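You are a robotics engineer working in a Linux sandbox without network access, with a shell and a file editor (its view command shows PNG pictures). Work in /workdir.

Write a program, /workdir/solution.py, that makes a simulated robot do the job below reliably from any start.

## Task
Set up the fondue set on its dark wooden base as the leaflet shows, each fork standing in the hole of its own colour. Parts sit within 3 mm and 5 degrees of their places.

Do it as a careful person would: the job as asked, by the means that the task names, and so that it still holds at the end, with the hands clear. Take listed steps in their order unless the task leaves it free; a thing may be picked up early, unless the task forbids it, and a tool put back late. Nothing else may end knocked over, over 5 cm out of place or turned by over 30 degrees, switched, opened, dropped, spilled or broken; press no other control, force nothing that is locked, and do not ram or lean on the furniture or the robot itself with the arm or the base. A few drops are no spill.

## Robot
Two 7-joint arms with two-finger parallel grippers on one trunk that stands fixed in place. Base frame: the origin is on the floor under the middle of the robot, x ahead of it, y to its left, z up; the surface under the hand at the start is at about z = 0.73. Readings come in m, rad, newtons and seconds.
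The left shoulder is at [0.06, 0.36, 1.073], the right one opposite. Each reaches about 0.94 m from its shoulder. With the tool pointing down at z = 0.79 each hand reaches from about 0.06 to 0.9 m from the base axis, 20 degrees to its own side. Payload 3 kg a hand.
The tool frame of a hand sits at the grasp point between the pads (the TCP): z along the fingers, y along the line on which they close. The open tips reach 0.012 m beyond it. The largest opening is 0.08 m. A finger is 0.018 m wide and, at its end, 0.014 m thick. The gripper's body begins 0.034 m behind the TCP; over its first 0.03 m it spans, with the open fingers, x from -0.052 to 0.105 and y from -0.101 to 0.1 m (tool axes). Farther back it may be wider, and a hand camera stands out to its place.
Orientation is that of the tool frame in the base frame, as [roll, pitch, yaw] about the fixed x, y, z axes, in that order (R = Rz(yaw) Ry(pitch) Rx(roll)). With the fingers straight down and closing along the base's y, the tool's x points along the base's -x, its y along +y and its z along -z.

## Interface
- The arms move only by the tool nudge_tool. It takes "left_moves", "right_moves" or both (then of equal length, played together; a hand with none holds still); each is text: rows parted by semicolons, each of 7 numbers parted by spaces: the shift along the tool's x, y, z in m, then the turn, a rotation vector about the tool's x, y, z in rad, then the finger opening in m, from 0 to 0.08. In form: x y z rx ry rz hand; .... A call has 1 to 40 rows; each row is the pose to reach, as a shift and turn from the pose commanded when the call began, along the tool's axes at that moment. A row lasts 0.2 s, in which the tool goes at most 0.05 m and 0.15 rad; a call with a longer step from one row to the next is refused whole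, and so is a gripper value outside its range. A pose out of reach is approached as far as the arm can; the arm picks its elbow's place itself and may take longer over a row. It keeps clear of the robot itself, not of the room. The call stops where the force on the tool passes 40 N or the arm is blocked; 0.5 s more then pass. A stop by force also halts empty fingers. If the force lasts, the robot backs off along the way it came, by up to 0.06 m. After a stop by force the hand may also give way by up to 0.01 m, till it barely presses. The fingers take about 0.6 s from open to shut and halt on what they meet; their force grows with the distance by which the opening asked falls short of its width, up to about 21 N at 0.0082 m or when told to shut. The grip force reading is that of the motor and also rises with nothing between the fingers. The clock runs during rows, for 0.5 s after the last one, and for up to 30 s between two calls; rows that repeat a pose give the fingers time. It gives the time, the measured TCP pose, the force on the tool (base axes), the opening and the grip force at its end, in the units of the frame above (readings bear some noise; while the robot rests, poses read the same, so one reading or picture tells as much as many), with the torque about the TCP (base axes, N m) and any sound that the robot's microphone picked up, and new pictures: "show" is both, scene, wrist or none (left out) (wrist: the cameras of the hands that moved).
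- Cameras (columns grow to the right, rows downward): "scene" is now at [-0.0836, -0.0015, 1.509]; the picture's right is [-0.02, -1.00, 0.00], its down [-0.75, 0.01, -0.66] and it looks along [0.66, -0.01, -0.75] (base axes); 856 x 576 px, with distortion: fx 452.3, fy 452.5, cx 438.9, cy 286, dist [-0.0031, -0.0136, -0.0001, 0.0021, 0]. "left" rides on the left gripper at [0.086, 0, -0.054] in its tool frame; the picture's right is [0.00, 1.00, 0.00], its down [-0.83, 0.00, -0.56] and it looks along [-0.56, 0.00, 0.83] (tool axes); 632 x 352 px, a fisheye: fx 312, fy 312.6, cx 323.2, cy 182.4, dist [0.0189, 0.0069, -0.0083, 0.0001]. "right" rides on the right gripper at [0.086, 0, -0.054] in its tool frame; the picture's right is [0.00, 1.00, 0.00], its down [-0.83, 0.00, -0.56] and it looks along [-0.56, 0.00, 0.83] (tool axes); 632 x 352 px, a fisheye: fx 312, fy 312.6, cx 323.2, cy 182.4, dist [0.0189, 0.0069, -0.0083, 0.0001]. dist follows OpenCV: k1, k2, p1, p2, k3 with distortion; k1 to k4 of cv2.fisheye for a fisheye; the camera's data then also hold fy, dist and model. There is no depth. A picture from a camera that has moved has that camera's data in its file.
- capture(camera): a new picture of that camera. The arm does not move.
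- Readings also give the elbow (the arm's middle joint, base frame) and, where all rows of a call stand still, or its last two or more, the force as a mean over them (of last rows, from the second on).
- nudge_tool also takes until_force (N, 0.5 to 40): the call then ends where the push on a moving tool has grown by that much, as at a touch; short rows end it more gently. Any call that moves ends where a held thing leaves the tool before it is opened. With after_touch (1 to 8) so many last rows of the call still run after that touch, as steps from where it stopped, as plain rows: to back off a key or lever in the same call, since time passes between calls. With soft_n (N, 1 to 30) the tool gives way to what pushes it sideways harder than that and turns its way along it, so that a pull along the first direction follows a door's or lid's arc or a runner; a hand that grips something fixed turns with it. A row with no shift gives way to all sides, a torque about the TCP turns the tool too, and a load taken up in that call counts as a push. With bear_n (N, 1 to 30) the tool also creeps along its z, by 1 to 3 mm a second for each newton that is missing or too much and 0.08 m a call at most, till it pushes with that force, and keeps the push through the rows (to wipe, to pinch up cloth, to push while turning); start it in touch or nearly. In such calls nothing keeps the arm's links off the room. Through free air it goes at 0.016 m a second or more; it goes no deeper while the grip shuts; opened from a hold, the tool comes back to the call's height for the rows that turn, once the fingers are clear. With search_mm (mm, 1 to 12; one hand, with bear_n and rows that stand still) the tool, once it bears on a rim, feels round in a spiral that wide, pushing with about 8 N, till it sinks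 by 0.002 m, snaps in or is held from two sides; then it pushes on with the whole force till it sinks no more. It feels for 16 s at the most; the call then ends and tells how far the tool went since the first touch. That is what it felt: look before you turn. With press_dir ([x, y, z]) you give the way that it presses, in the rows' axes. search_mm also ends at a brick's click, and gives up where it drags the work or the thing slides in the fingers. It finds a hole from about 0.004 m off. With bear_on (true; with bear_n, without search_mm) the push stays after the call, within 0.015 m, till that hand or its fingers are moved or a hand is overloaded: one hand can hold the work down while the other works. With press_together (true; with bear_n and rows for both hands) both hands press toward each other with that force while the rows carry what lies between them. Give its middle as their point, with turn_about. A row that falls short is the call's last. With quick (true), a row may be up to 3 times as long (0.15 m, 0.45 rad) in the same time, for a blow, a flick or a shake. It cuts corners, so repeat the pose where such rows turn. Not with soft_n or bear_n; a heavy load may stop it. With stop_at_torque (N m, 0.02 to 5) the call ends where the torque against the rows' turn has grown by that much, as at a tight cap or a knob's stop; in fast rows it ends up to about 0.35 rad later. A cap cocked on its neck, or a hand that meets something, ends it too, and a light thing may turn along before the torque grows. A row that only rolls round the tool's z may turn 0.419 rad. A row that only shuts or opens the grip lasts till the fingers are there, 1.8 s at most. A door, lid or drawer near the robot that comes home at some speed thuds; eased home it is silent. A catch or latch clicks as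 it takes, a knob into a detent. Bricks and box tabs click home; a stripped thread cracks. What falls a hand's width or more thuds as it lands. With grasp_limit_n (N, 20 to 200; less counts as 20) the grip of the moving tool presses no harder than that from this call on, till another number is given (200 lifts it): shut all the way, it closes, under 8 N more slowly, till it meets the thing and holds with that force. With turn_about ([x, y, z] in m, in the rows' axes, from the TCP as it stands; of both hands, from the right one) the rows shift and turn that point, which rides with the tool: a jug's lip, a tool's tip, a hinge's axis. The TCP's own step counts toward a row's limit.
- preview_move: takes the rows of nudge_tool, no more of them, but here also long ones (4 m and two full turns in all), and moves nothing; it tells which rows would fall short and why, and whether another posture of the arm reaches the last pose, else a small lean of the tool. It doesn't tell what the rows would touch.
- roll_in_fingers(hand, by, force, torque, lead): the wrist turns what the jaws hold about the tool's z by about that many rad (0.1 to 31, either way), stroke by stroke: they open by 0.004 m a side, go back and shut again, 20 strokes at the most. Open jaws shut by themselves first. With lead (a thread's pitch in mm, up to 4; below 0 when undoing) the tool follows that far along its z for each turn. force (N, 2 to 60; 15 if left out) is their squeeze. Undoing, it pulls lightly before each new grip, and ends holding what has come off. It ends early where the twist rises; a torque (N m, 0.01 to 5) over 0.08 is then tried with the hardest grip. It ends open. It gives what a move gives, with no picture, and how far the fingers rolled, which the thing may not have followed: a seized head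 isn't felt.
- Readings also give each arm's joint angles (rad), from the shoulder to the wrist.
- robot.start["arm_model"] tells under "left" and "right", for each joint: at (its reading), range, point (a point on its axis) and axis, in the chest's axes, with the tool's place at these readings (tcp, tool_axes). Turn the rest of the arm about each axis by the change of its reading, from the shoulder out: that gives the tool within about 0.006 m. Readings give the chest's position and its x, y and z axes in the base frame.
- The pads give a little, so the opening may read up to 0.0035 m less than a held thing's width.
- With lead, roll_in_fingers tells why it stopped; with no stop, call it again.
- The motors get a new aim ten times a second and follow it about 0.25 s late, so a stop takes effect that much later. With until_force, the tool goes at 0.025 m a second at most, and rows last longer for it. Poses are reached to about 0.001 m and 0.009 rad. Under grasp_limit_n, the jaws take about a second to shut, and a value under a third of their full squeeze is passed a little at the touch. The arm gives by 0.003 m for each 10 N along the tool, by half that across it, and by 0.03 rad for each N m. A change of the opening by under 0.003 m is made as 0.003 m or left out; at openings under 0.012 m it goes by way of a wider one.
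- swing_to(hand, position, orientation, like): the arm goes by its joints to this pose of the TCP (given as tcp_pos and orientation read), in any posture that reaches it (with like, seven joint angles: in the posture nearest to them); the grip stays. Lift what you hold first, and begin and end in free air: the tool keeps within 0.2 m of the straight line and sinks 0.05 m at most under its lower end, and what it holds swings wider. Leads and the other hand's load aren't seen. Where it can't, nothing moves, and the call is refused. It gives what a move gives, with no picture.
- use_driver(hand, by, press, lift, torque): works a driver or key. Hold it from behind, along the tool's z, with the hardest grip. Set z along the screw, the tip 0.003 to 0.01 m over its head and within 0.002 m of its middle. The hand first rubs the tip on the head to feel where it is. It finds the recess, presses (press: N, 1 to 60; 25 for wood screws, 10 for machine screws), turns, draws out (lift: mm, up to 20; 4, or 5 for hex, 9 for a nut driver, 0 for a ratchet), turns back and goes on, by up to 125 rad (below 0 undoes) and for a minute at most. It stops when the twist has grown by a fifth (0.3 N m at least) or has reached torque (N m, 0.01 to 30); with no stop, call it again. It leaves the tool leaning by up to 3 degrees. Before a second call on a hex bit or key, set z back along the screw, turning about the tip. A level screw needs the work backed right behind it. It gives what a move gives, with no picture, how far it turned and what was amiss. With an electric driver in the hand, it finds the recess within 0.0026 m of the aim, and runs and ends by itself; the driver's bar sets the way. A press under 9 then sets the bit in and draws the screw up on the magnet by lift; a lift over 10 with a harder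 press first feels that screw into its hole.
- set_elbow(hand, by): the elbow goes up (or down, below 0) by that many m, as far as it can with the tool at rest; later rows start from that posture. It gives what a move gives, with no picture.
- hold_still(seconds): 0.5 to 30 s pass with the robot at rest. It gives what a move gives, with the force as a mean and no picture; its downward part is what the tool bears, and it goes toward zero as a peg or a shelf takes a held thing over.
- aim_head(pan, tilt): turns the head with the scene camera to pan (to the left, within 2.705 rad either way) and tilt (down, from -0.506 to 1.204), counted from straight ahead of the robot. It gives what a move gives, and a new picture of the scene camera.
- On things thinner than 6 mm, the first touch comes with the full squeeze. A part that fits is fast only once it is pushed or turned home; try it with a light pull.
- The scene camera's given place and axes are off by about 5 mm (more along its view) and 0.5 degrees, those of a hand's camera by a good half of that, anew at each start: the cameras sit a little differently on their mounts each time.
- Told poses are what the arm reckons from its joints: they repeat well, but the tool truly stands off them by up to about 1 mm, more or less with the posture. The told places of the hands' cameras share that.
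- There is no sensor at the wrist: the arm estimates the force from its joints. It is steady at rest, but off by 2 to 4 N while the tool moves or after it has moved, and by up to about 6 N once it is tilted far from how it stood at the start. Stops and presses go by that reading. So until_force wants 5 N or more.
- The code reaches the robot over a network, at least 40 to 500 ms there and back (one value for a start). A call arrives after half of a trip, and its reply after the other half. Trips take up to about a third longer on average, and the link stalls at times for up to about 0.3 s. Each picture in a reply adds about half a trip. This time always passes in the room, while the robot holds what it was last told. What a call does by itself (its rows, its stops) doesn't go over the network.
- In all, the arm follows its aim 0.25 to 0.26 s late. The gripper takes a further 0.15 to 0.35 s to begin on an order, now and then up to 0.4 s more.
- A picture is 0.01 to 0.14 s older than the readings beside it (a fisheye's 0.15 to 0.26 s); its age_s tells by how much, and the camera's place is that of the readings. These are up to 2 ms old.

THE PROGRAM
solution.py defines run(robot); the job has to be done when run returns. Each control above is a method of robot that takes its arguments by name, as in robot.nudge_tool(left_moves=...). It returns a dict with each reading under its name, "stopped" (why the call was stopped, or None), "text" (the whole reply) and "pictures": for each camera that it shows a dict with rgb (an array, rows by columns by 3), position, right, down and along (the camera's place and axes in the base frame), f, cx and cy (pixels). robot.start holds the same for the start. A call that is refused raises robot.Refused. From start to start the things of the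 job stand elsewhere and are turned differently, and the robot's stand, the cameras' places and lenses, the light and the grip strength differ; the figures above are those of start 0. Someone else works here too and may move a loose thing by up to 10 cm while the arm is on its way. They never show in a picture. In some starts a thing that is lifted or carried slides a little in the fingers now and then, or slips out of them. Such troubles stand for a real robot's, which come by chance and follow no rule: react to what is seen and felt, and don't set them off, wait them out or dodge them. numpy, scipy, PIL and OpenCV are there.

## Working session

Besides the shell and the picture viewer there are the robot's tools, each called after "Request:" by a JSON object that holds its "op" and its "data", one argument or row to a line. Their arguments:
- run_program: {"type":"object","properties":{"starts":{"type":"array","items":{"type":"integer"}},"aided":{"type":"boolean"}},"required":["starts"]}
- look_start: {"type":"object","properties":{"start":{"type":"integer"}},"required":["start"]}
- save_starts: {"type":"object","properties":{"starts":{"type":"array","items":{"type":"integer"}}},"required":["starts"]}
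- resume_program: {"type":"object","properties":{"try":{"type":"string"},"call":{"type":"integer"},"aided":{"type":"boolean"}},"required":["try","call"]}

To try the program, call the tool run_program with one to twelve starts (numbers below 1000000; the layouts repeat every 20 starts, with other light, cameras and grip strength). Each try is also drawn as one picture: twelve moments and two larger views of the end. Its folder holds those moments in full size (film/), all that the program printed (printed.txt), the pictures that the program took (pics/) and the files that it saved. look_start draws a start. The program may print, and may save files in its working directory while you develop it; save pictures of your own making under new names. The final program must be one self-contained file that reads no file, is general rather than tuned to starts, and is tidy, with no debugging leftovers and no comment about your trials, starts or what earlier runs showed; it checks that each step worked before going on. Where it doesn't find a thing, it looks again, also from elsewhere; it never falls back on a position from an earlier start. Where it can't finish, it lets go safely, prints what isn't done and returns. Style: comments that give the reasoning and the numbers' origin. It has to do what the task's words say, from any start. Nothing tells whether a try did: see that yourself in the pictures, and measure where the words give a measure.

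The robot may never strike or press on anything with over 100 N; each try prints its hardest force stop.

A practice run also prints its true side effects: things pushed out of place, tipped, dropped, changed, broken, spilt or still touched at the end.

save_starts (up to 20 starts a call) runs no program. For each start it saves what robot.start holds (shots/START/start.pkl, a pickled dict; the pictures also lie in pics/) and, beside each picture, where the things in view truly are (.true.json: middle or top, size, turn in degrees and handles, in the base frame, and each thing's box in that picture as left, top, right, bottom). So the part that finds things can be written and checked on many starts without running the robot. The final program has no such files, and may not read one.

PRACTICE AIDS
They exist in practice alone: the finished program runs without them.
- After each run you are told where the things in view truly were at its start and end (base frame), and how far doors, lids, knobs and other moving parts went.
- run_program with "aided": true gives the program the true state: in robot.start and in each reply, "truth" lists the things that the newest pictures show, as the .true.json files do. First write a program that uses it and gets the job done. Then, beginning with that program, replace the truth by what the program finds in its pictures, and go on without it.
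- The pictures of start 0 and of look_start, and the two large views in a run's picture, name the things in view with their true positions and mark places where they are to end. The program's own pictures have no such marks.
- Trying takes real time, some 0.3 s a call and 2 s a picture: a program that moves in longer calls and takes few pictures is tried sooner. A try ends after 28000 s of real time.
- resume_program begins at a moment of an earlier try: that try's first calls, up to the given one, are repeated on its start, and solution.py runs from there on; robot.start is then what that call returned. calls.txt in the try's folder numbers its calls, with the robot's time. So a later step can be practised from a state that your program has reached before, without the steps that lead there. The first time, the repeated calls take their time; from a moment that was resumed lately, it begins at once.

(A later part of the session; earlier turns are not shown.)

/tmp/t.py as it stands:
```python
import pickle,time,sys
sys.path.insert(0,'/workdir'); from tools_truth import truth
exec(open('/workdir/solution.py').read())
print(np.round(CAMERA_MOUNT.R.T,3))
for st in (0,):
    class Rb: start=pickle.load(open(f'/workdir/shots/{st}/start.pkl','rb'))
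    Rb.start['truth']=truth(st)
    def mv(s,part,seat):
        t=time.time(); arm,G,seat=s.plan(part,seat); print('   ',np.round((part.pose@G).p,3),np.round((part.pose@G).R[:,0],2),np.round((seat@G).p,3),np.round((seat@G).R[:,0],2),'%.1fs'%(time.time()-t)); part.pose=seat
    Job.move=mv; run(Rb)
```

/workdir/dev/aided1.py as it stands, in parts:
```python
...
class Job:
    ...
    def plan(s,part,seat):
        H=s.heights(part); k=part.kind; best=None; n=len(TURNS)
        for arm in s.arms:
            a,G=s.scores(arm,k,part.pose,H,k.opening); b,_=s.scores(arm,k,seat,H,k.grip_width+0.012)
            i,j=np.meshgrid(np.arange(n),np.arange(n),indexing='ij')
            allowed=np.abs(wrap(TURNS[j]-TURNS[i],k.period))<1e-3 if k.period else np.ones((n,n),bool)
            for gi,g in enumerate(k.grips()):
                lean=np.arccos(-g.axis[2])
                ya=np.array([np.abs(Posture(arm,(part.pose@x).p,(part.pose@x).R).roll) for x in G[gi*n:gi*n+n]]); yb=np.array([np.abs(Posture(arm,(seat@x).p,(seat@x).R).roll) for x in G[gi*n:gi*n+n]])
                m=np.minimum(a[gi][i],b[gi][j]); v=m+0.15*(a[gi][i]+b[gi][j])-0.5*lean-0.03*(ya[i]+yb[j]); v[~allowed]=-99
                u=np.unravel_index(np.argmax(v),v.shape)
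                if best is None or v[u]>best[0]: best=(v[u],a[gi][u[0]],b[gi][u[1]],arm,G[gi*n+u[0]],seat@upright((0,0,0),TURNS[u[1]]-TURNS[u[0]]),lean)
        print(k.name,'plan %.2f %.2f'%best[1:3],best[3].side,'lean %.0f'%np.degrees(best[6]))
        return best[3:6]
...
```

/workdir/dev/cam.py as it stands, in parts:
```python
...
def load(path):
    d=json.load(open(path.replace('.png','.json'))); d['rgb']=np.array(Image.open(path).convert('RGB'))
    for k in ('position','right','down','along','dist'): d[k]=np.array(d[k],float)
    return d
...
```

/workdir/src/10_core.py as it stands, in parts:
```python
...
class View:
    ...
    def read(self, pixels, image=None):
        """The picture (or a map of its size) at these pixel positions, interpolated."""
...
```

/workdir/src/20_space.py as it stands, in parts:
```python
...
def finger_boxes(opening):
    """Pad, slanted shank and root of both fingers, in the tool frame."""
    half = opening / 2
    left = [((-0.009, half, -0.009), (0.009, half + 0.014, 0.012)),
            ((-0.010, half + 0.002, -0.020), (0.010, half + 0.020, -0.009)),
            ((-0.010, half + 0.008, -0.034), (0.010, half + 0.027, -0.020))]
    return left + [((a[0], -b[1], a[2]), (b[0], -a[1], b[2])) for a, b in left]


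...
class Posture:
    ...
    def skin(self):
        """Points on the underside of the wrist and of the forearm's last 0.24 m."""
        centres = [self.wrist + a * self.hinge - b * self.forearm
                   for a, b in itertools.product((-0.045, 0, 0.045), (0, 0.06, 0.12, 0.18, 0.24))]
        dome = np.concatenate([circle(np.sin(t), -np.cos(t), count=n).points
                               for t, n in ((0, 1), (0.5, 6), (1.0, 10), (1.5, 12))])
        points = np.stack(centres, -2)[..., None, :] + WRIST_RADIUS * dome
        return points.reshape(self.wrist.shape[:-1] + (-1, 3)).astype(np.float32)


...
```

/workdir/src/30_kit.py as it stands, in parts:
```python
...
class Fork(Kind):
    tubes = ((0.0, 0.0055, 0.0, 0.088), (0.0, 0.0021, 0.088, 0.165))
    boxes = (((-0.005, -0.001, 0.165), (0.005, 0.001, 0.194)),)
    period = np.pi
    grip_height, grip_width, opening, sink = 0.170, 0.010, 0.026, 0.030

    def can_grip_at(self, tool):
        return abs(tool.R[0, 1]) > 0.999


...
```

```bash
cd /workdir; sed -i 's/return points.reshape(self.wrist.shape\[:-1\] + (-1, 3)).astype(np.float32)/return points.reshape(self.wrist.shape[:-1] + (len(centres) * len(dome), 3)).astype(np.float32)/' src/20_space.py; cat src/10_core.py src/20_space.py src/30_kit.py dev/aided1.py > solution.py; python3 /tmp/t.py | tail -12
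```

```text
ring plan 1.00 1.00 right lean 0
    [ 0.754 -0.43   0.756] [0. 1. 0.] [ 0.648 -0.049  0.839] [-0.87 -0.5   0.  ] 0.6s
pot plan 1.00 1.00 left lean 0
    [0.708 0.17  0.808] [-0.56 -0.83  0.  ] [ 0.625 -0.152  0.902] [-0.71  0.71  0.  ] 0.6s
collar plan 1.00 1.00 right lean 15
    [ 0.542 -0.391  0.763] [-0.96 -0.13  0.26] [ 0.693 -0.138  0.932] [-0.89 -0.37  0.26] 0.6s
fork plan -0.33 1.00 right lean 15
    [0.525 0.253 0.909] [-0.97  0.    0.26] [ 0.727 -0.227  0.924] [-0.97  0.    0.26] 0.6s
fork plan 0.33 0.36 left lean 38
    [0.525 0.127 0.909] [-0.79  0.    0.61] [ 0.677 -0.227  0.924] [ 0.79 -0.    0.61] 0.6s
fork plan 0.83 1.00 left lean 0
    [0.525 0.085 0.909] [-1.  0.  0.] [0.727 0.027 0.924] [-1.  0.  0.] 0.6s
```

```bash
cd /workdir; python3 - <<'E'
s=open('src/30_kit.py').read()
s=s.replace("0.170, 0.010, 0.026, 0.030","0.177, 0.010, 0.020, 0.030")
open('src/30_kit.py','w').write(s)
s=open('src/20_space.py').read()
s=s.replace("""((-0.010, half + 0.002, -0.020), (0.010, half + 0.020, -0.009)),
            ((-0.010, half + 0.008, -0.034), (0.010, half + 0.027, -0.020))]""","""((-0.010, half + 0.002, -0.021), (0.010, half + 0.021, -0.012)),
            ((-0.010, half + 0.008, -0.034), (0.010, half + 0.027, -0.021))]""").replace("((-0.009, half, -0.009), (0.009","((-0.009, half, -0.012), (0.009")
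open('src/20_space.py','w').write(s)
E
sed -i 's/k.grip_width+0.012/k.grip_width+0.01/' dev/aided1.py; cat src/10_core.py src/20_space.py src/30_kit.py dev/aided1.py > solution.py; python3 /tmp/t.py | tail -6
```

```text
fork plan 0.33 1.00 right lean 0
    [0.525 0.253 0.916] [-1.  0.  0.] [ 0.727 -0.227  0.931] [-1.  0.  0.] 0.6s
fork plan 0.33 1.00 right lean 0
    [0.525 0.127 0.916] [-1.  0.  0.] [ 0.677 -0.227  0.931] [-1.  0.  0.] 0.6s
fork plan 1.00 1.00 left lean 0
    [0.525 0.085 0.916] [-1.  0.  0.] [0.727 0.027 0.931] [-1.  0.  0.] 0.6s
```

Request:
{"op": "run_program", "data": {
  "starts": [0],
  "aided": true
}}

```text
start 0: the program crashed; ended at 388 s after 128 calls; force stops 2, the hardest at 47 N; side effects: fd fork yellow is still touched; picture: runs/007_start0/film.png
truly, at the start (base frame, m): burner cup middle [0.447, 0.09, 0.754], turned -26.0 degrees; burner crown middle [0.525, -0.07, 0.751], turned 90.0 degrees; stand leg middle [0.515, -0.15, 0.786], turned 90.0 degrees; stand leg middle [0.515, -0.195, 0.786], turned 90.0 degrees; stand leg middle [0.515, -0.24, 0.786], turned 90.0 degrees; pot ring middle [0.695, -0.43, 0.751], turned 90.0 degrees; cheese pot middle [0.647, 0.211, 0.779], turned -169.0 degrees; splash collar middle [0.537, -0.35, 0.751], turned 90.0 degrees; fondue fork middle [0.525, 0.253, 0.836], turned 90.0 degrees; fondue fork middle [0.525, 0.127, 0.836], turned 90.0 degrees; fondue fork middle [0.525, 0.295, 0.836], turned 90.0 degrees; fondue fork middle [0.525, 0.085, 0.836], turned 90.0 degrees; fondue fork middle [0.525, 0.211, 0.836], turned 90.0 degrees; fondue fork middle [0.525, 0.169, 0.836], turned 90.0 degrees; fondue parts board middle [0.615, -0.1, 0.749], turned 90.0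 degrees; fondue base middle [0.677, -0.1, 0.761], turned 90.0 degrees
truly, at the end (base frame, m): burner cup middle [0.676, -0.1, 0.768], turned -46.0 degrees; burner crown middle [0.676, -0.098, 0.791], turned 86.0 degrees; stand leg middle [0.713, -0.057, 0.795], turned 16.0 degrees; stand leg middle [0.615, -0.147, 0.767], turned -168.0 degrees; pot ring middle [0.709, -0.191, 0.786], turned -136.0 degrees; cheese pot middle [0.709, -0.184, 0.822], turned 120.0 degrees; splash collar middle [0.71, -0.179, 0.866], turned 141.0 degrees; fondue fork middle [0.663, -0.278, 0.745], turned 67.0 degrees; fondue fork middle [0.684, -0.227, 0.969], turned 97.0 degrees; fondue fork middle [0.525, 0.295, 0.836], turned 90.0 degrees; fondue fork middle [0.525, 0.085, 0.836], turned 90.0 degrees; fondue fork middle [0.525, 0.211, 0.836], turned 90.0 degrees; fondue fork middle [0.525, 0.169, 0.836], turned 90.0 degrees; fondue base middle [0.676, -0.101, 0.761], turned 90.0 degrees; fondue parts board middle [0.615, -0.1, 0.749], turned 90.0 degrees; teal t-shirt middle [0.418, 0.578, 0.752], its own corners (two of the hem, then the upper outer ends) [[0.376, 0.598, 0.731], [0.411, 0.564, 0.752], [0.334, 0.645, 0.733], [0.386, 0.504, 0.731]], the middle of its top edge [0.517, 0.656, 0.734], 24% lying open
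2.3 -4.1  1. ] T [0.49, -0.01, 0.1] w 0.008 21.1  
   lift z 0.9617 err [-3.1 -0.8 -4.3] [ 7. -6. -7.] F [ 1.2 -4.2 -0.7] T [0.46, -0.17, 0.06] w 0.008 20.8  
travel 1.0 1.1260000000000001 out of reach
   hover z 1.1091 err [0. 0. 0.] [0. 0. 0.] F [ 0.4 -2.7  0. ] T [0.28, -0.18, 0.04] w 0.008 21.1  
   down -6.7 z 0.9243 err [-1.6 -0.4  1.3] [ 4. -3.  3.] F [ 0.8 -4.8  0.6] T [0.25, 0.1, 0.06] w 0.008 21.5  
   truth [] [ 0.727 -0.227  0.851]
fork plan 0.33 1.00 right lean 0
   grip z 0.9167 err [-0.3  0.3  0.7] [ 2. -1.  3.] F [ 0.7 -3.   1.8] T [0.37, -0.21, 0.02] w 0.008 21.3  
   lift z 0.9664 err [-0.4 -0.3  0.4] [ 2. -1.  3.] F [ 0.8 -2.6 -1.3] T [0.32, -0.14, 0.06] w 0.008 20.8  
travel 1.0 1.1260000000000001 stopped in row 27 (right hand): the force on the tool passed its limit at 44 N (the readings are from after the stop); the commanded pose is now the measured one
   hover z 1.0286 err [0. 0. 0.] [0. 0. 0.] F [ 0.8 -4.5  4.4] T [0.04, 0.02, -0.1] w 0.0051 21.1 stopped in row 27 (right hand): the force on the tool passed its limit at 44 N (the readings are from after the stop); the commanded pose is now the measured one 
   down 100.7 z 1.0317 err [0. 0. 0.] [0. 0. 0.] F [-0.5 -3.4  3.3] T [0.1, -0.22, 0.03] w 0.004 20.9 stopped in row 4 (right hand): the force on the tool changed by as much as was asked; the commanded pose now lies on the row's line, as far along as the tool got 
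Traceback (most recent call last):
  File "solution.py", line 781, in run
    for f,h in ((4,2),(1,1),(0,5)): J.move(F[f],S([*FORK_HOLES[h,:2],0.015]))
                                    ~~~~~~^^^^^^^^^^^^^^^^^^^^^^^^^^^^^^^^^^^
  File "solution.py", line 767, in move
    t=arm.glide(place.shifted(-0.008*Z),0.0015,until_force=6,show='wrist'); s.say(arm,'down %.1f'%((arm.pose.p[2]-place.p[2])*1e3)); s.shot(arm,k.name+' down')
                                                                                                                                     ~~~~~~^^^^^^^^^^^^^^^^^^^^
  File "solution.py", line 747, in shot
    s.log.append((tag,arm.side,{k:x for k,x in r.items() if k!='pictures'},r['pictures'][arm.side],arm.aim.p,arm.aim.R))
                                                                           ~~~~~~~~~~~~~^^^^^^^^^^
KeyError: 'right'
```

```bash
cd /workdir; sed -e 's/stopped in row \([0-9]*\) ([a-z]* hand): the force on the tool changed by as much as was asked; the commanded pose now lies on the row.s line, as far along as the tool got/TOUCH/' runs/007_start0/printed.txt | cut -c1-260 | head -72; cat > dev/logmont.py <<'E'
import pickle,sys
from PIL import Image, ImageDraw
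log=pickle.load(open(sys.argv[1],'rb')); cols=int(sys.argv[2]); w=1896//cols; h=w*352//632
ids=eval(sys.argv[3]) if len(sys.argv)>3 else range(len(log))
ids=[i for i in ids if i<len(log)]
W=Image.new('RGB',(cols*w,-(-len(ids)//cols)*h))
for k,i in enumerate(ids):
    e=log[i]; im=Image.fromarray(e[3]['rgb']).rotate(180).resize((w,h),Image.LANCZOS); ImageDraw.Draw(im).text((2,2),f"{i} {e[0]} {e[1]}",fill=(255,255,0))
    W.paste(im,((k%cols)*w,(k//cols)*h))
W.save('/tmp/a.png')
E
python3 dev/logmont.py runs/007_start0/log.pkl 6 "range(54)"
```

```text
cup plan 1.00 1.00 right lean 15
   grip z 0.7653 err [-0.1 -0.6 -0.3] [ 3.  0. -0.] F [-1.7 -1.8 -0.7] T [0.3, -0.24, 0.04] w 0.0555 21.2  
   lift z 0.8151 err [-0.4 -0.7 -0.5] [ 5.  0. -0.] F [ 0.5 -3.1 -1.9] T [0.29, -0.08, 0.01] w 0.0555 21.6  
   hover z 0.8009 err [ 0.2 -0.7 -0.1] [ 2. -2.  0.] F [ 1.5 -2.4 -1. ] T [0.05, 0.05, 0.02] w 0.0555 20.9  
   down 10.9 z 0.7879 err [0. 0. 0.] [0. 0. 0.] F [ 1.1 -3.5  0.4] T [0.36, 0.08, -0.07] w 0.0555 21.1 TOUCH 
   search 0.4 z 0.7774 err [0. 0. 0.] [0. 0. 0.] F [-0.3 -2.6  8. ] T [0.42, -0.22, -0.02] w 0.0541 18.5  
["right joints allow a turn about the tool's z of: [2.443, -4.014]", 'the right tool went since the first touch: [-0.0016, -0.0014, -0.0012]']
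   truth [([0.676, -0.101, 0.767], -49.0, 0)] [ 0.677 -0.1    0.765]
crown plan 1.00 1.00 right lean 23
   grip z 0.7633 err [ 0.  -0.2 -2.7] [-2.  3.  8.] F [ 2.2 -3.5  6.8] T [0.31, 0.05, 0.06] w 0.0283 21.4  
   lift z 0.8119 err [-0.4  0.2 -4.1] [-3.  5.  6.] F [-0.2 -2.5 -0.7] T [0.26, -0.07, 0.02] w 0.0283 20.7  
   hover z 0.8168 err [-0.8 -1.2 -5.2] [-3.  7.  7.] F [-1.  -3.9  0.6] T [0.34, -0.16, -0.11] w 0.0283 21.1  
   down -1.8 z 0.8022 err [0. 0. 0.] [0. 0. 0.] F [-1.  -3.   1.3] T [0.19, -0.18, 0.04] w 0.0283 20.8 TOUCH 
   truth [([0.676, -0.101, 0.79], 83.0, 0)] [ 0.677 -0.1    0.789]
leg plan 1.00 1.00 right lean 23
   grip z 0.8112 err [ 0.2  0.6 -0.3] [ 0. -2.  4.] F [ 1.3 -3.   1.3] T [0.3, -0.01, 0.09] w 0.0148 20.3  
   lift z 0.8608 err [-0.8  0.8 -0.7] [ 0. -2.  4.] F [ 0.8 -5.   0.5] T [0.51, 0.02, -0.18] w 0.0148 21.2  
   hover z 0.8399 err [ 0.3  0.4 -0.1] [ 1. -2.  0.] F [ 0.6 -3.6 -0.9] T [0.16, -0.05, -0.06] w 0.0148 21.1  
   down 7.2 z 0.8272 err [0. 0. 0.] [0. 0. 0.] F [ 0.1 -3.5  0.9] T [0.19, -0.14, -0.13] w 0.0148 21.1 TOUCH 
   search -1.2 z 0.8188 err [0. 0. 0.] [0. 0. 0.] F [-0.2 -4.3  0.6] T [0.3, -0.22, -0.14] w 0.0146 20.8 stopped in row 5 (right hand): it sank and bears again, or is held from two sides; the commanded pose is now the measured one 
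["right joints allow a turn about the tool's z of: [1.222, -4.887]", 'the right tool went since the first touch: [-0.0012, -0.0014, -0.0088]', 'stopped in row 5 (right hand): it sank and bears again, or is held from two sides; the commanded pose is now the mea
   truth [([0.705, -0.049, 0.794], 19.0, 0)] [ 0.7065 -0.0489  0.7945]
leg plan 1.00 1.00 right lean 23
   grip z 0.8117 err [0.2 0.1 0.2] [-2.  1. -0.] F [-0.7 -1.3  0.8] T [0.1, -0.21, -0.05] w 0.0148 20.8  
   lift z 0.8612 err [ 0.2 -0.2 -0.3] [-2.  1. -0.] F [ 0.5 -2.5  0.5] T [0.22, -0.13, -0.11] w 0.0148 21.0  
   hover z 0.8397 err [-0.8  0.2 -0.3] [-2.  1. -0.] F [ 0.2 -4.1 -0.9] T [0.39, -0.15, 0.05] w 0.0148 21.5  
   down 7.9 z 0.8279 err [0. 0. 0.] [0. 0. 0.] F [ 1.2 -3.1  1.3] T [0.32, 0.0, -0.04] w 0.0148 21.4 TOUCH 
   search -0.9 z 0.8191 err [0. 0. 0.] [0. 0. 0.] F [ 1.4 -4.   1.2] T [0.34, 0.02, -0.01] w 0.0146 21.2 stopped in row 5 (right hand): it sank and bears again, or is held from two sides; the commanded pose is now the measured one 
["right joints allow a turn about the tool's z of: [2.618, -3.665]", 'the right tool went since the first touch: [-0.0009, -0.0014, -0.0087]', 'stopped in row 5 (right hand): it sank and bears again, or is held from two sides; the commanded pose is now the mea
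   truth [([0.705, -0.151, 0.794], 94.0, 0)] [ 0.7065 -0.1511  0.7945]
leg plan 1.00 1.00 right lean 23
   grip z 0.8113 err [ 0.  -0.2 -0.2] [-2. -2.  0.] F [-0.2 -2.5  0.7] T [0.26, -0.11, 0.08] w 0.0148 21.5  
   lift z 0.8609 err [-0.1  0.  -0.6] [-2. -2.  0.] F [ 0.4 -4.4 -1.2] T [0.27, -0.17, -0.09] w 0.0148 21.2  
   hover z 0.8396 err [-0.2  0.2 -0.4] [-0. -2.  0.] F [ 1.9 -3.6  0.1] T [0.4, -0.06, -0.15] w 0.0148 21.3  
   down 7.4 z 0.8274 err [0. 0. 0.] [0. 0. 0.] F [ 2.2 -4.2  0. ] T [0.46, 0.08, -0.09] w 0.0148 21.4 TOUCH 
   search -1.2 z 0.8188 err [0. 0. 0.] [0. 0. 0.] F [ 1.8 -4.8  2.6] T [0.46, -0.08, -0.1] w 0.0148 20.6 stopped in row 5 (right hand): it sank and bears again, or is held from two sides; the commanded pose is now the measured one 
["right joints allow a turn about the tool's z of: [2.443, -4.189]", 'the right tool went since the first touch: [-0.0003, -0.0019, -0.0087]', 'stopped in row 5 (right hand): it sank and bears again, or is held from two sides; the commanded pose is now the mea
   truth [([0.617, -0.101, 0.794], 100.0, 0)] [ 0.618  -0.1     0.7945]
ring plan 1.00 1.00 right lean 0
   grip z 0.7550 err [ 0.3  0.  -0.5] [ 1.  2. -2.] F [-1.  -3.6  0.5] T [0.28, -0.35, 0.34] w 0.0245 20.5  
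   lift z 0.8052 err [ 0.3 -0.2 -0.3] [ 1.  2. -2.] F [-1.  -3.4 -1.7] T [0.54, -0.25, -0.07] w 0.0245 20.2  
   hover z 0.8584 err [-0.1 -0.3 -0.6] [-0.  2.  5.] F [-0.1 -4.3 -3.2] T [0.45, -0.08, -0.01] w 0.0245 21.0  
   down -2.0 z 0.8370 err [0. 0. 0.] [0. 0. 0.] F [-1.3 -3.3 -2.7] T [0.46, -0.28, 0.02] w 0.0245 21.3 TOUCH 
   truth [([0.677, -0.1, 0.833], -150.0, 0)] [ 0.677  -0.1     0.8345]
pot plan 1.00 1.00 left lean 0
   grip z 0.8081 err [-0.5  0.8  0.6] [-9.  0. -4.] F [-1.5 -0.5  2.4] T [0.27, 0.22, 0.14] w 0.0059 20.9  
   lift z 0.8580 err [ 0.2 -0.   0.5] [ 6.  2. -3.] F [-1.3 -0.9 -3.6] T [-0.21, -0.38, 0.0] w 0.0059 20.8  
   hover z 0.9196 err [0.4 0.  0.6] [ 2. -0. -7.] F [ 1.2  1.1 -5.4] T [-0.5, 0.35, -0.03] w 0.0061 21.5  
   down 6.4 z 0.9084 err [0. 0. 0.] [0. 0. 0.] F [-0.2 -0.8 -3.1] T [-0.25, 0.19, 0.14] w 0.0059 20.2 TOUCH 
   search 5.9 z 0.9079 err [0. 0. 0.] [0. 0. 0.] F [-2.1  0.8  1. ] T [-0.29, 0.06, 0.05] w 0.0057 21.2  
["left joints allow a turn about the tool's z of: [4.014, -2.094]", 'the left tool went since the first touch: [0.0034, -0.0013, -0.0001]']
   truth [([0.677, -0.102, 0.871], 91.0, 0)] [ 0.677  -0.1     0.8735]
collar plan 1.00 1.00 right lean 15
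   grip z 0.7627 err [ 1.4 -1.  -0.7] [  1.  -6. -10.] F [ 2.1 -3.2  1.2] T [0.35, -0.22, 0.03] w 0.0036 21.3  
   lift z 0.8112 err [ 0.5 -1.5 -2.2] [ 3. -4. -7.] F [ 0.7 -2.1 -1. ] T [0.14, -0.27, 0.01] w 0.0034 20.6  
   hover z 0.9482 err [-1.4 -0.1 -1.2] [ 1.  1. -4.] F [ 1.6 -3.8 -2.1] T [0.18, -0.15, 0.11] w 0.0034 20.7  
   down -3.1 z 0.9293 err [0. 0. 0.] [0. 0. 0.] F [ 1.2 -3.8  1.5] T [0.29, -0.08, -0.17] w 0.0036 21.2 TOUCH 
   truth [([0.674, -0.1, 0.92], 104.0, 3)] [ 0.677 -0.1    0.92 ]
fork plan 0.33 1.00 right lean 0
   grip z 0.9119 err [-3.3 -1.1 -4.1] [ 7. -6. -7.] F [ 2.3 -4.1  1. ] T [0.49, -0.01, 0.1] w 0.008 21.1  
   lift z 0.9617 err [-3.1 -0.8 -4.3] [ 7. -6. -7.] F [ 1.2 -4.2 -0.7] T [0.46, -0.17, 0.06] w 0.008 20.8  
travel 1.0 1.1260000000000001 out of reach
   hover z 1.1091 err [0. 0. 0.] [0. 0. 0.] F [ 0.4 -2.7  0. ] T [0.28, -0.18, 0.04] w 0.008 21.1  
   down -6.7 z 0.9243 err [-1.6 -0.4  1.3] [ 4. -3.  3.] F [ 0.8 -4.8  0.6] T [0.25, 0.1, 0.06] w 0.008 21.5  
   truth [] [ 0.727 -0.227  0.851]
fork plan 0.33 1.00 right lean 0
   grip z 0.9167 err [-0.3  0.3  0.7] [ 2. -1.  3.] F [ 0.7 -3.   1.8] T [0.37, -0.21, 0.02] w 0.008 21.3  
   lift z 0.9664 err [-0.4 -0.3  0.4] [ 2. -1.  3.] F [ 0.8 -2.6 -1.3] T [0.32, -0.14, 0.06] w 0.008 20.8  
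travel 1.0 1.1260000000000001 stopped in row 27 (right hand): the force on the tool passed its limit at 44 N (the readings are from after the stop); the commanded pose is now the measured one
   hover z 1.0286 err [0. 0. 0.] [0. 0. 0.] F [ 0.8 -4.5  4.4] T [0.04, 0.02, -0.1] w 0.0051 21.1 stopped in row 27 (right hand): the force on the tool passed its limit at 44 N (the readings are from after the stop); the commanded pose is now the measured one 
   down 100.7 z 1.0317 err [0. 0. 0.] [0. 0. 0.] F [-0.5 -3.4  3.3] T [0.1, -0.22, 0.03] w 0.004 20.9 TOUCH 
Traceback (most recent call last):
```

View /tmp/a.png

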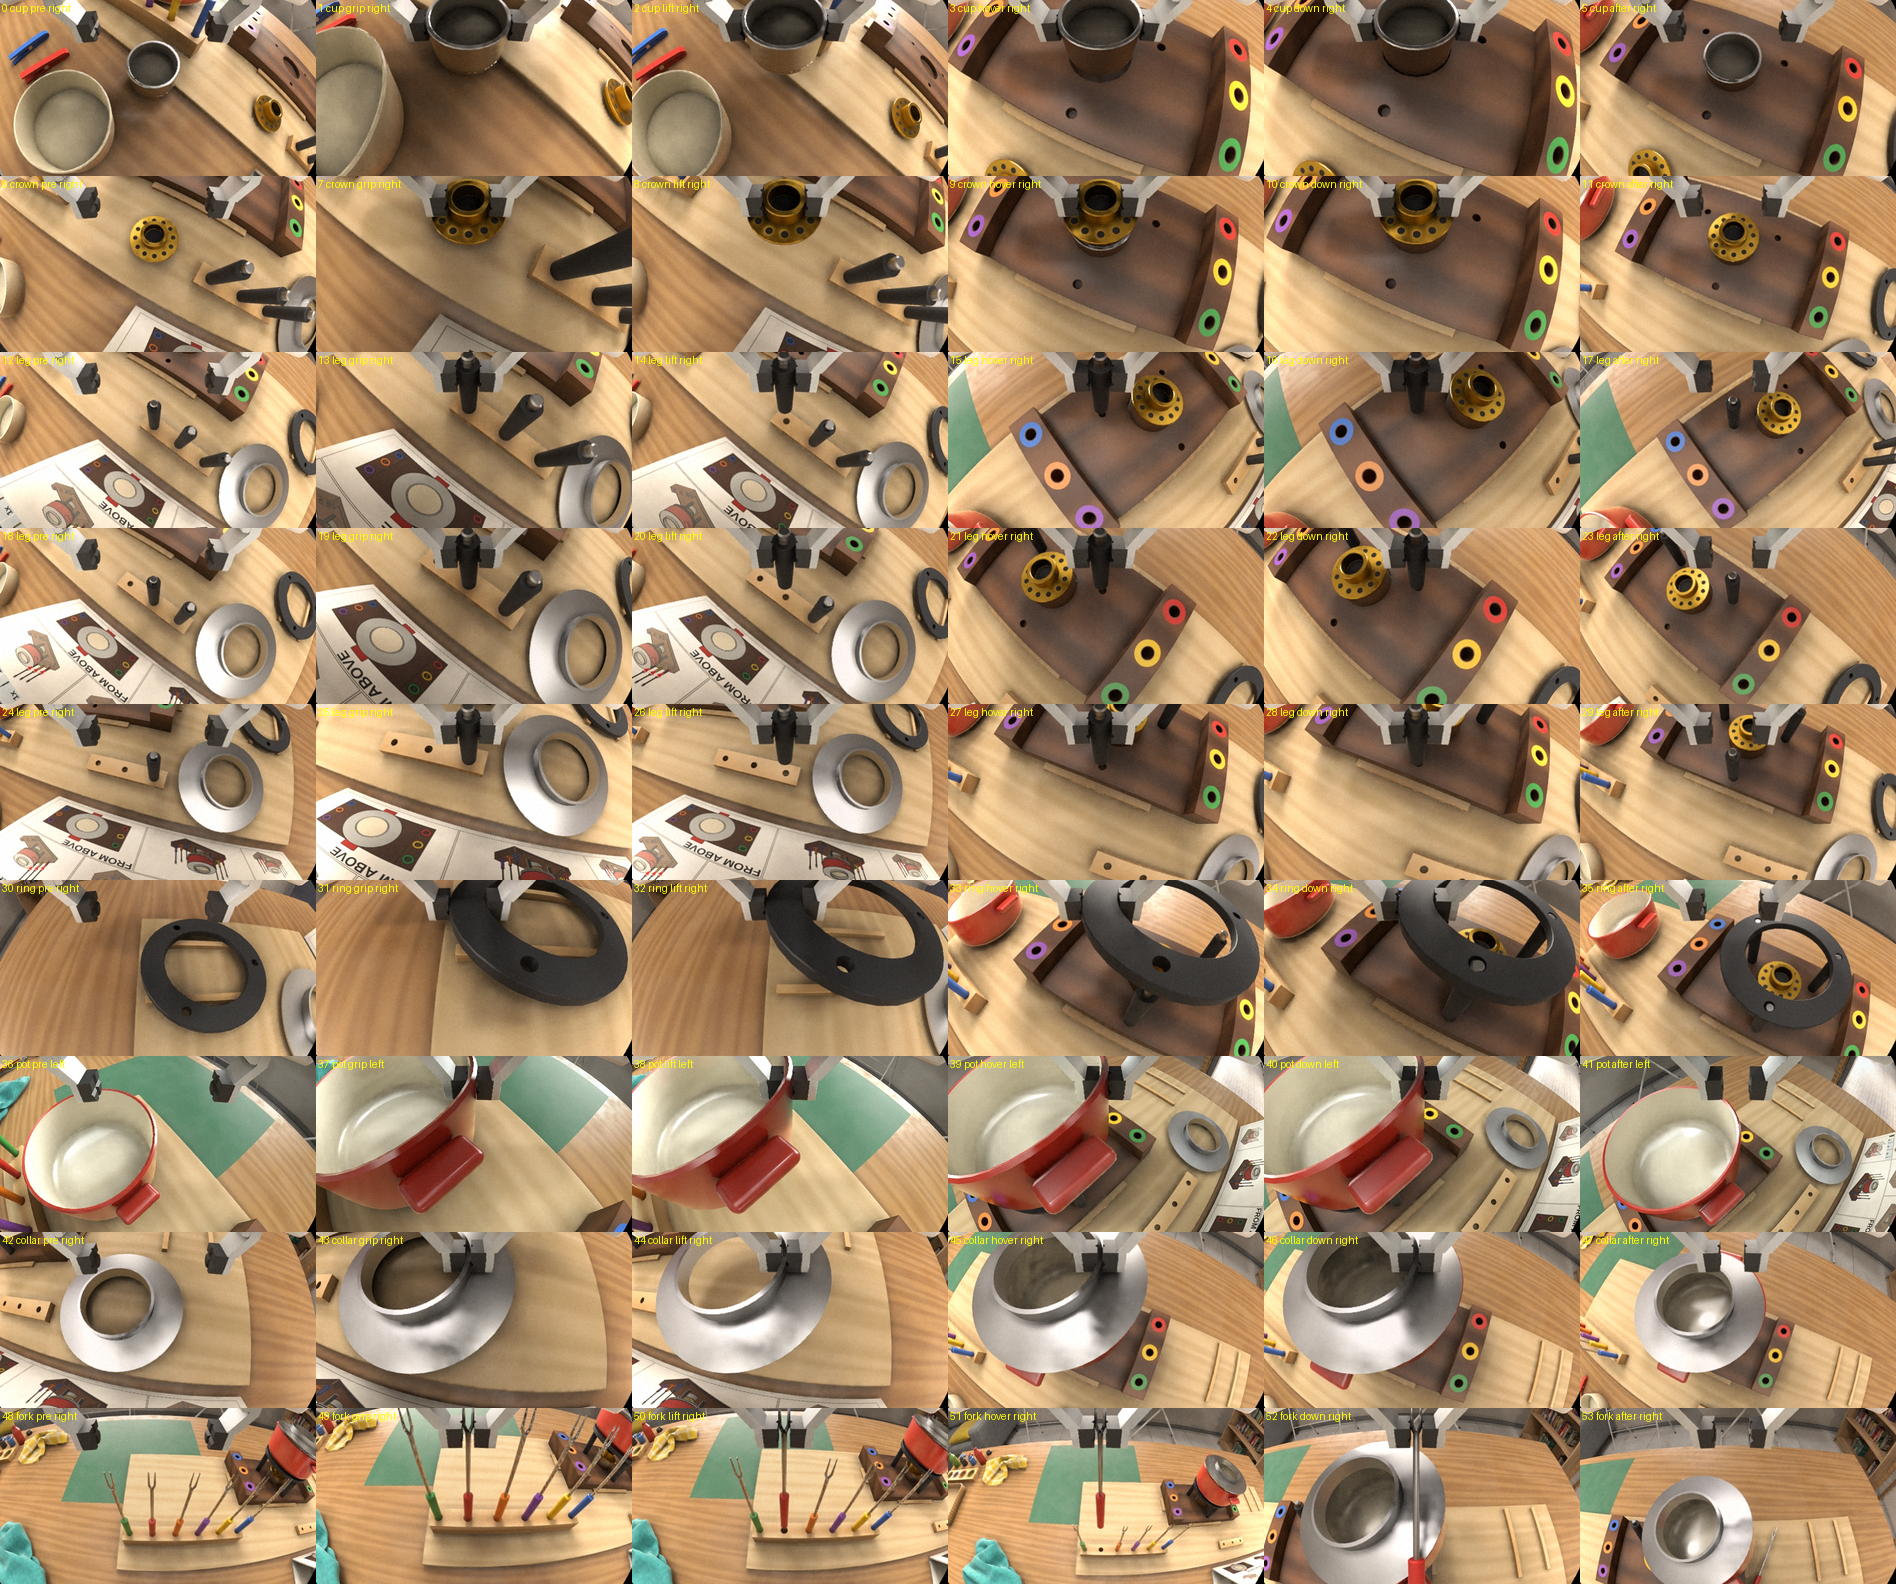

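```bash
cd /workdir && ls -la . src dev runs && wc -l src/*.py dev/*.py
```

```text
.:
total 80
drwxr-xr-x  8 agent agent  4096 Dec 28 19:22 .
drwxr-xr-x 22 root  root   4096 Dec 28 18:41 ..
drwxr-xr-x  2 agent agent  4096 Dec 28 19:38 dev
drwxr-xr-x  2 agent agent  4096 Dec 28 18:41 pics
drwxr-xr-x  8 agent agent  4096 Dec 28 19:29 runs
drwxr-xr-x 22 agent agent  4096 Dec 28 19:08 shots
-rw-r--r--  1 agent agent 37852 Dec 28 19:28 solution.py
drwxr-xr-x  2 agent agent  4096 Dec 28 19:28 src
drwxr-xr-x  3 agent agent  4096 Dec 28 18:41 start0
-rw-r--r--  1 agent agent   921 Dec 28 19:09 tools_truth.py

dev:
total 44
drwxr-xr-x 2 agent agent 4096 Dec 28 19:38 .
drwxr-xr-x 8 agent agent 4096 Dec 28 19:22 ..
-rw-r--r-- 1 agent agent 7381 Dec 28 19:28 aided1.py
-rw-r--r-- 1 agent agent 2230 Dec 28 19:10 cam.py
-rw-r--r-- 1 agent agent 1881 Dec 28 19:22 geo_base.py
-rw-r--r-- 1 agent agent 2759 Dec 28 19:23 geo_parts.py
-rw-r--r-- 1 agent agent 1244 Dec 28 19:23 geo_view.py
-rw-r--r-- 1 agent agent 1559 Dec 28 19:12 lib0.py
-rw-r--r-- 1 agent agent  533 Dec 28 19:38 logmont.py
-rw-r--r-- 1 agent agent  567 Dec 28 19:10 mont.py

runs:
total 32
drwxr-xr-x 8 agent agent 4096 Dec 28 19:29 .
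drwxr-xr-x 8 agent agent 4096 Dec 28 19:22 ..
drwxr-xr-x 3 agent agent 4096 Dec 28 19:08 002_start1
drwxr-xr-x 4 agent agent 4096 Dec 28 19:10 003_start4
drwxr-xr-x 4 agent agent 4096 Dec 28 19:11 004_start24
drwxr-xr-x 4 agent agent 4096 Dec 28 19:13 005_start24
drwxr-xr-x 4 agent agent 4096 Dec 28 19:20 006_start0
drwxr-xr-x 4 agent agent 4096 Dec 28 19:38 007_start0

src:
total 44
drwxr-xr-x 2 agent agent  4096 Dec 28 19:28 .
drwxr-xr-x 8 agent agent  4096 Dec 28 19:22 ..
-rw-r--r-- 1 agent agent 12860 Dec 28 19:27 10_core.py
-rw-r--r-- 1 agent agent 12138 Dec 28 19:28 20_space.py
-rw-r--r-- 1 agent agent  5473 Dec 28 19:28 30_kit.py
  300 src/10_core.py
  246 src/20_space.py
  130 src/30_kit.py
  105 dev/aided1.py
   48 dev/cam.py
   33 dev/geo_base.py
   36 dev/geo_parts.py
   19 dev/geo_view.py
   27 dev/lib0.py
   10 dev/logmont.py
   11 dev/mont.py
  965 total
```

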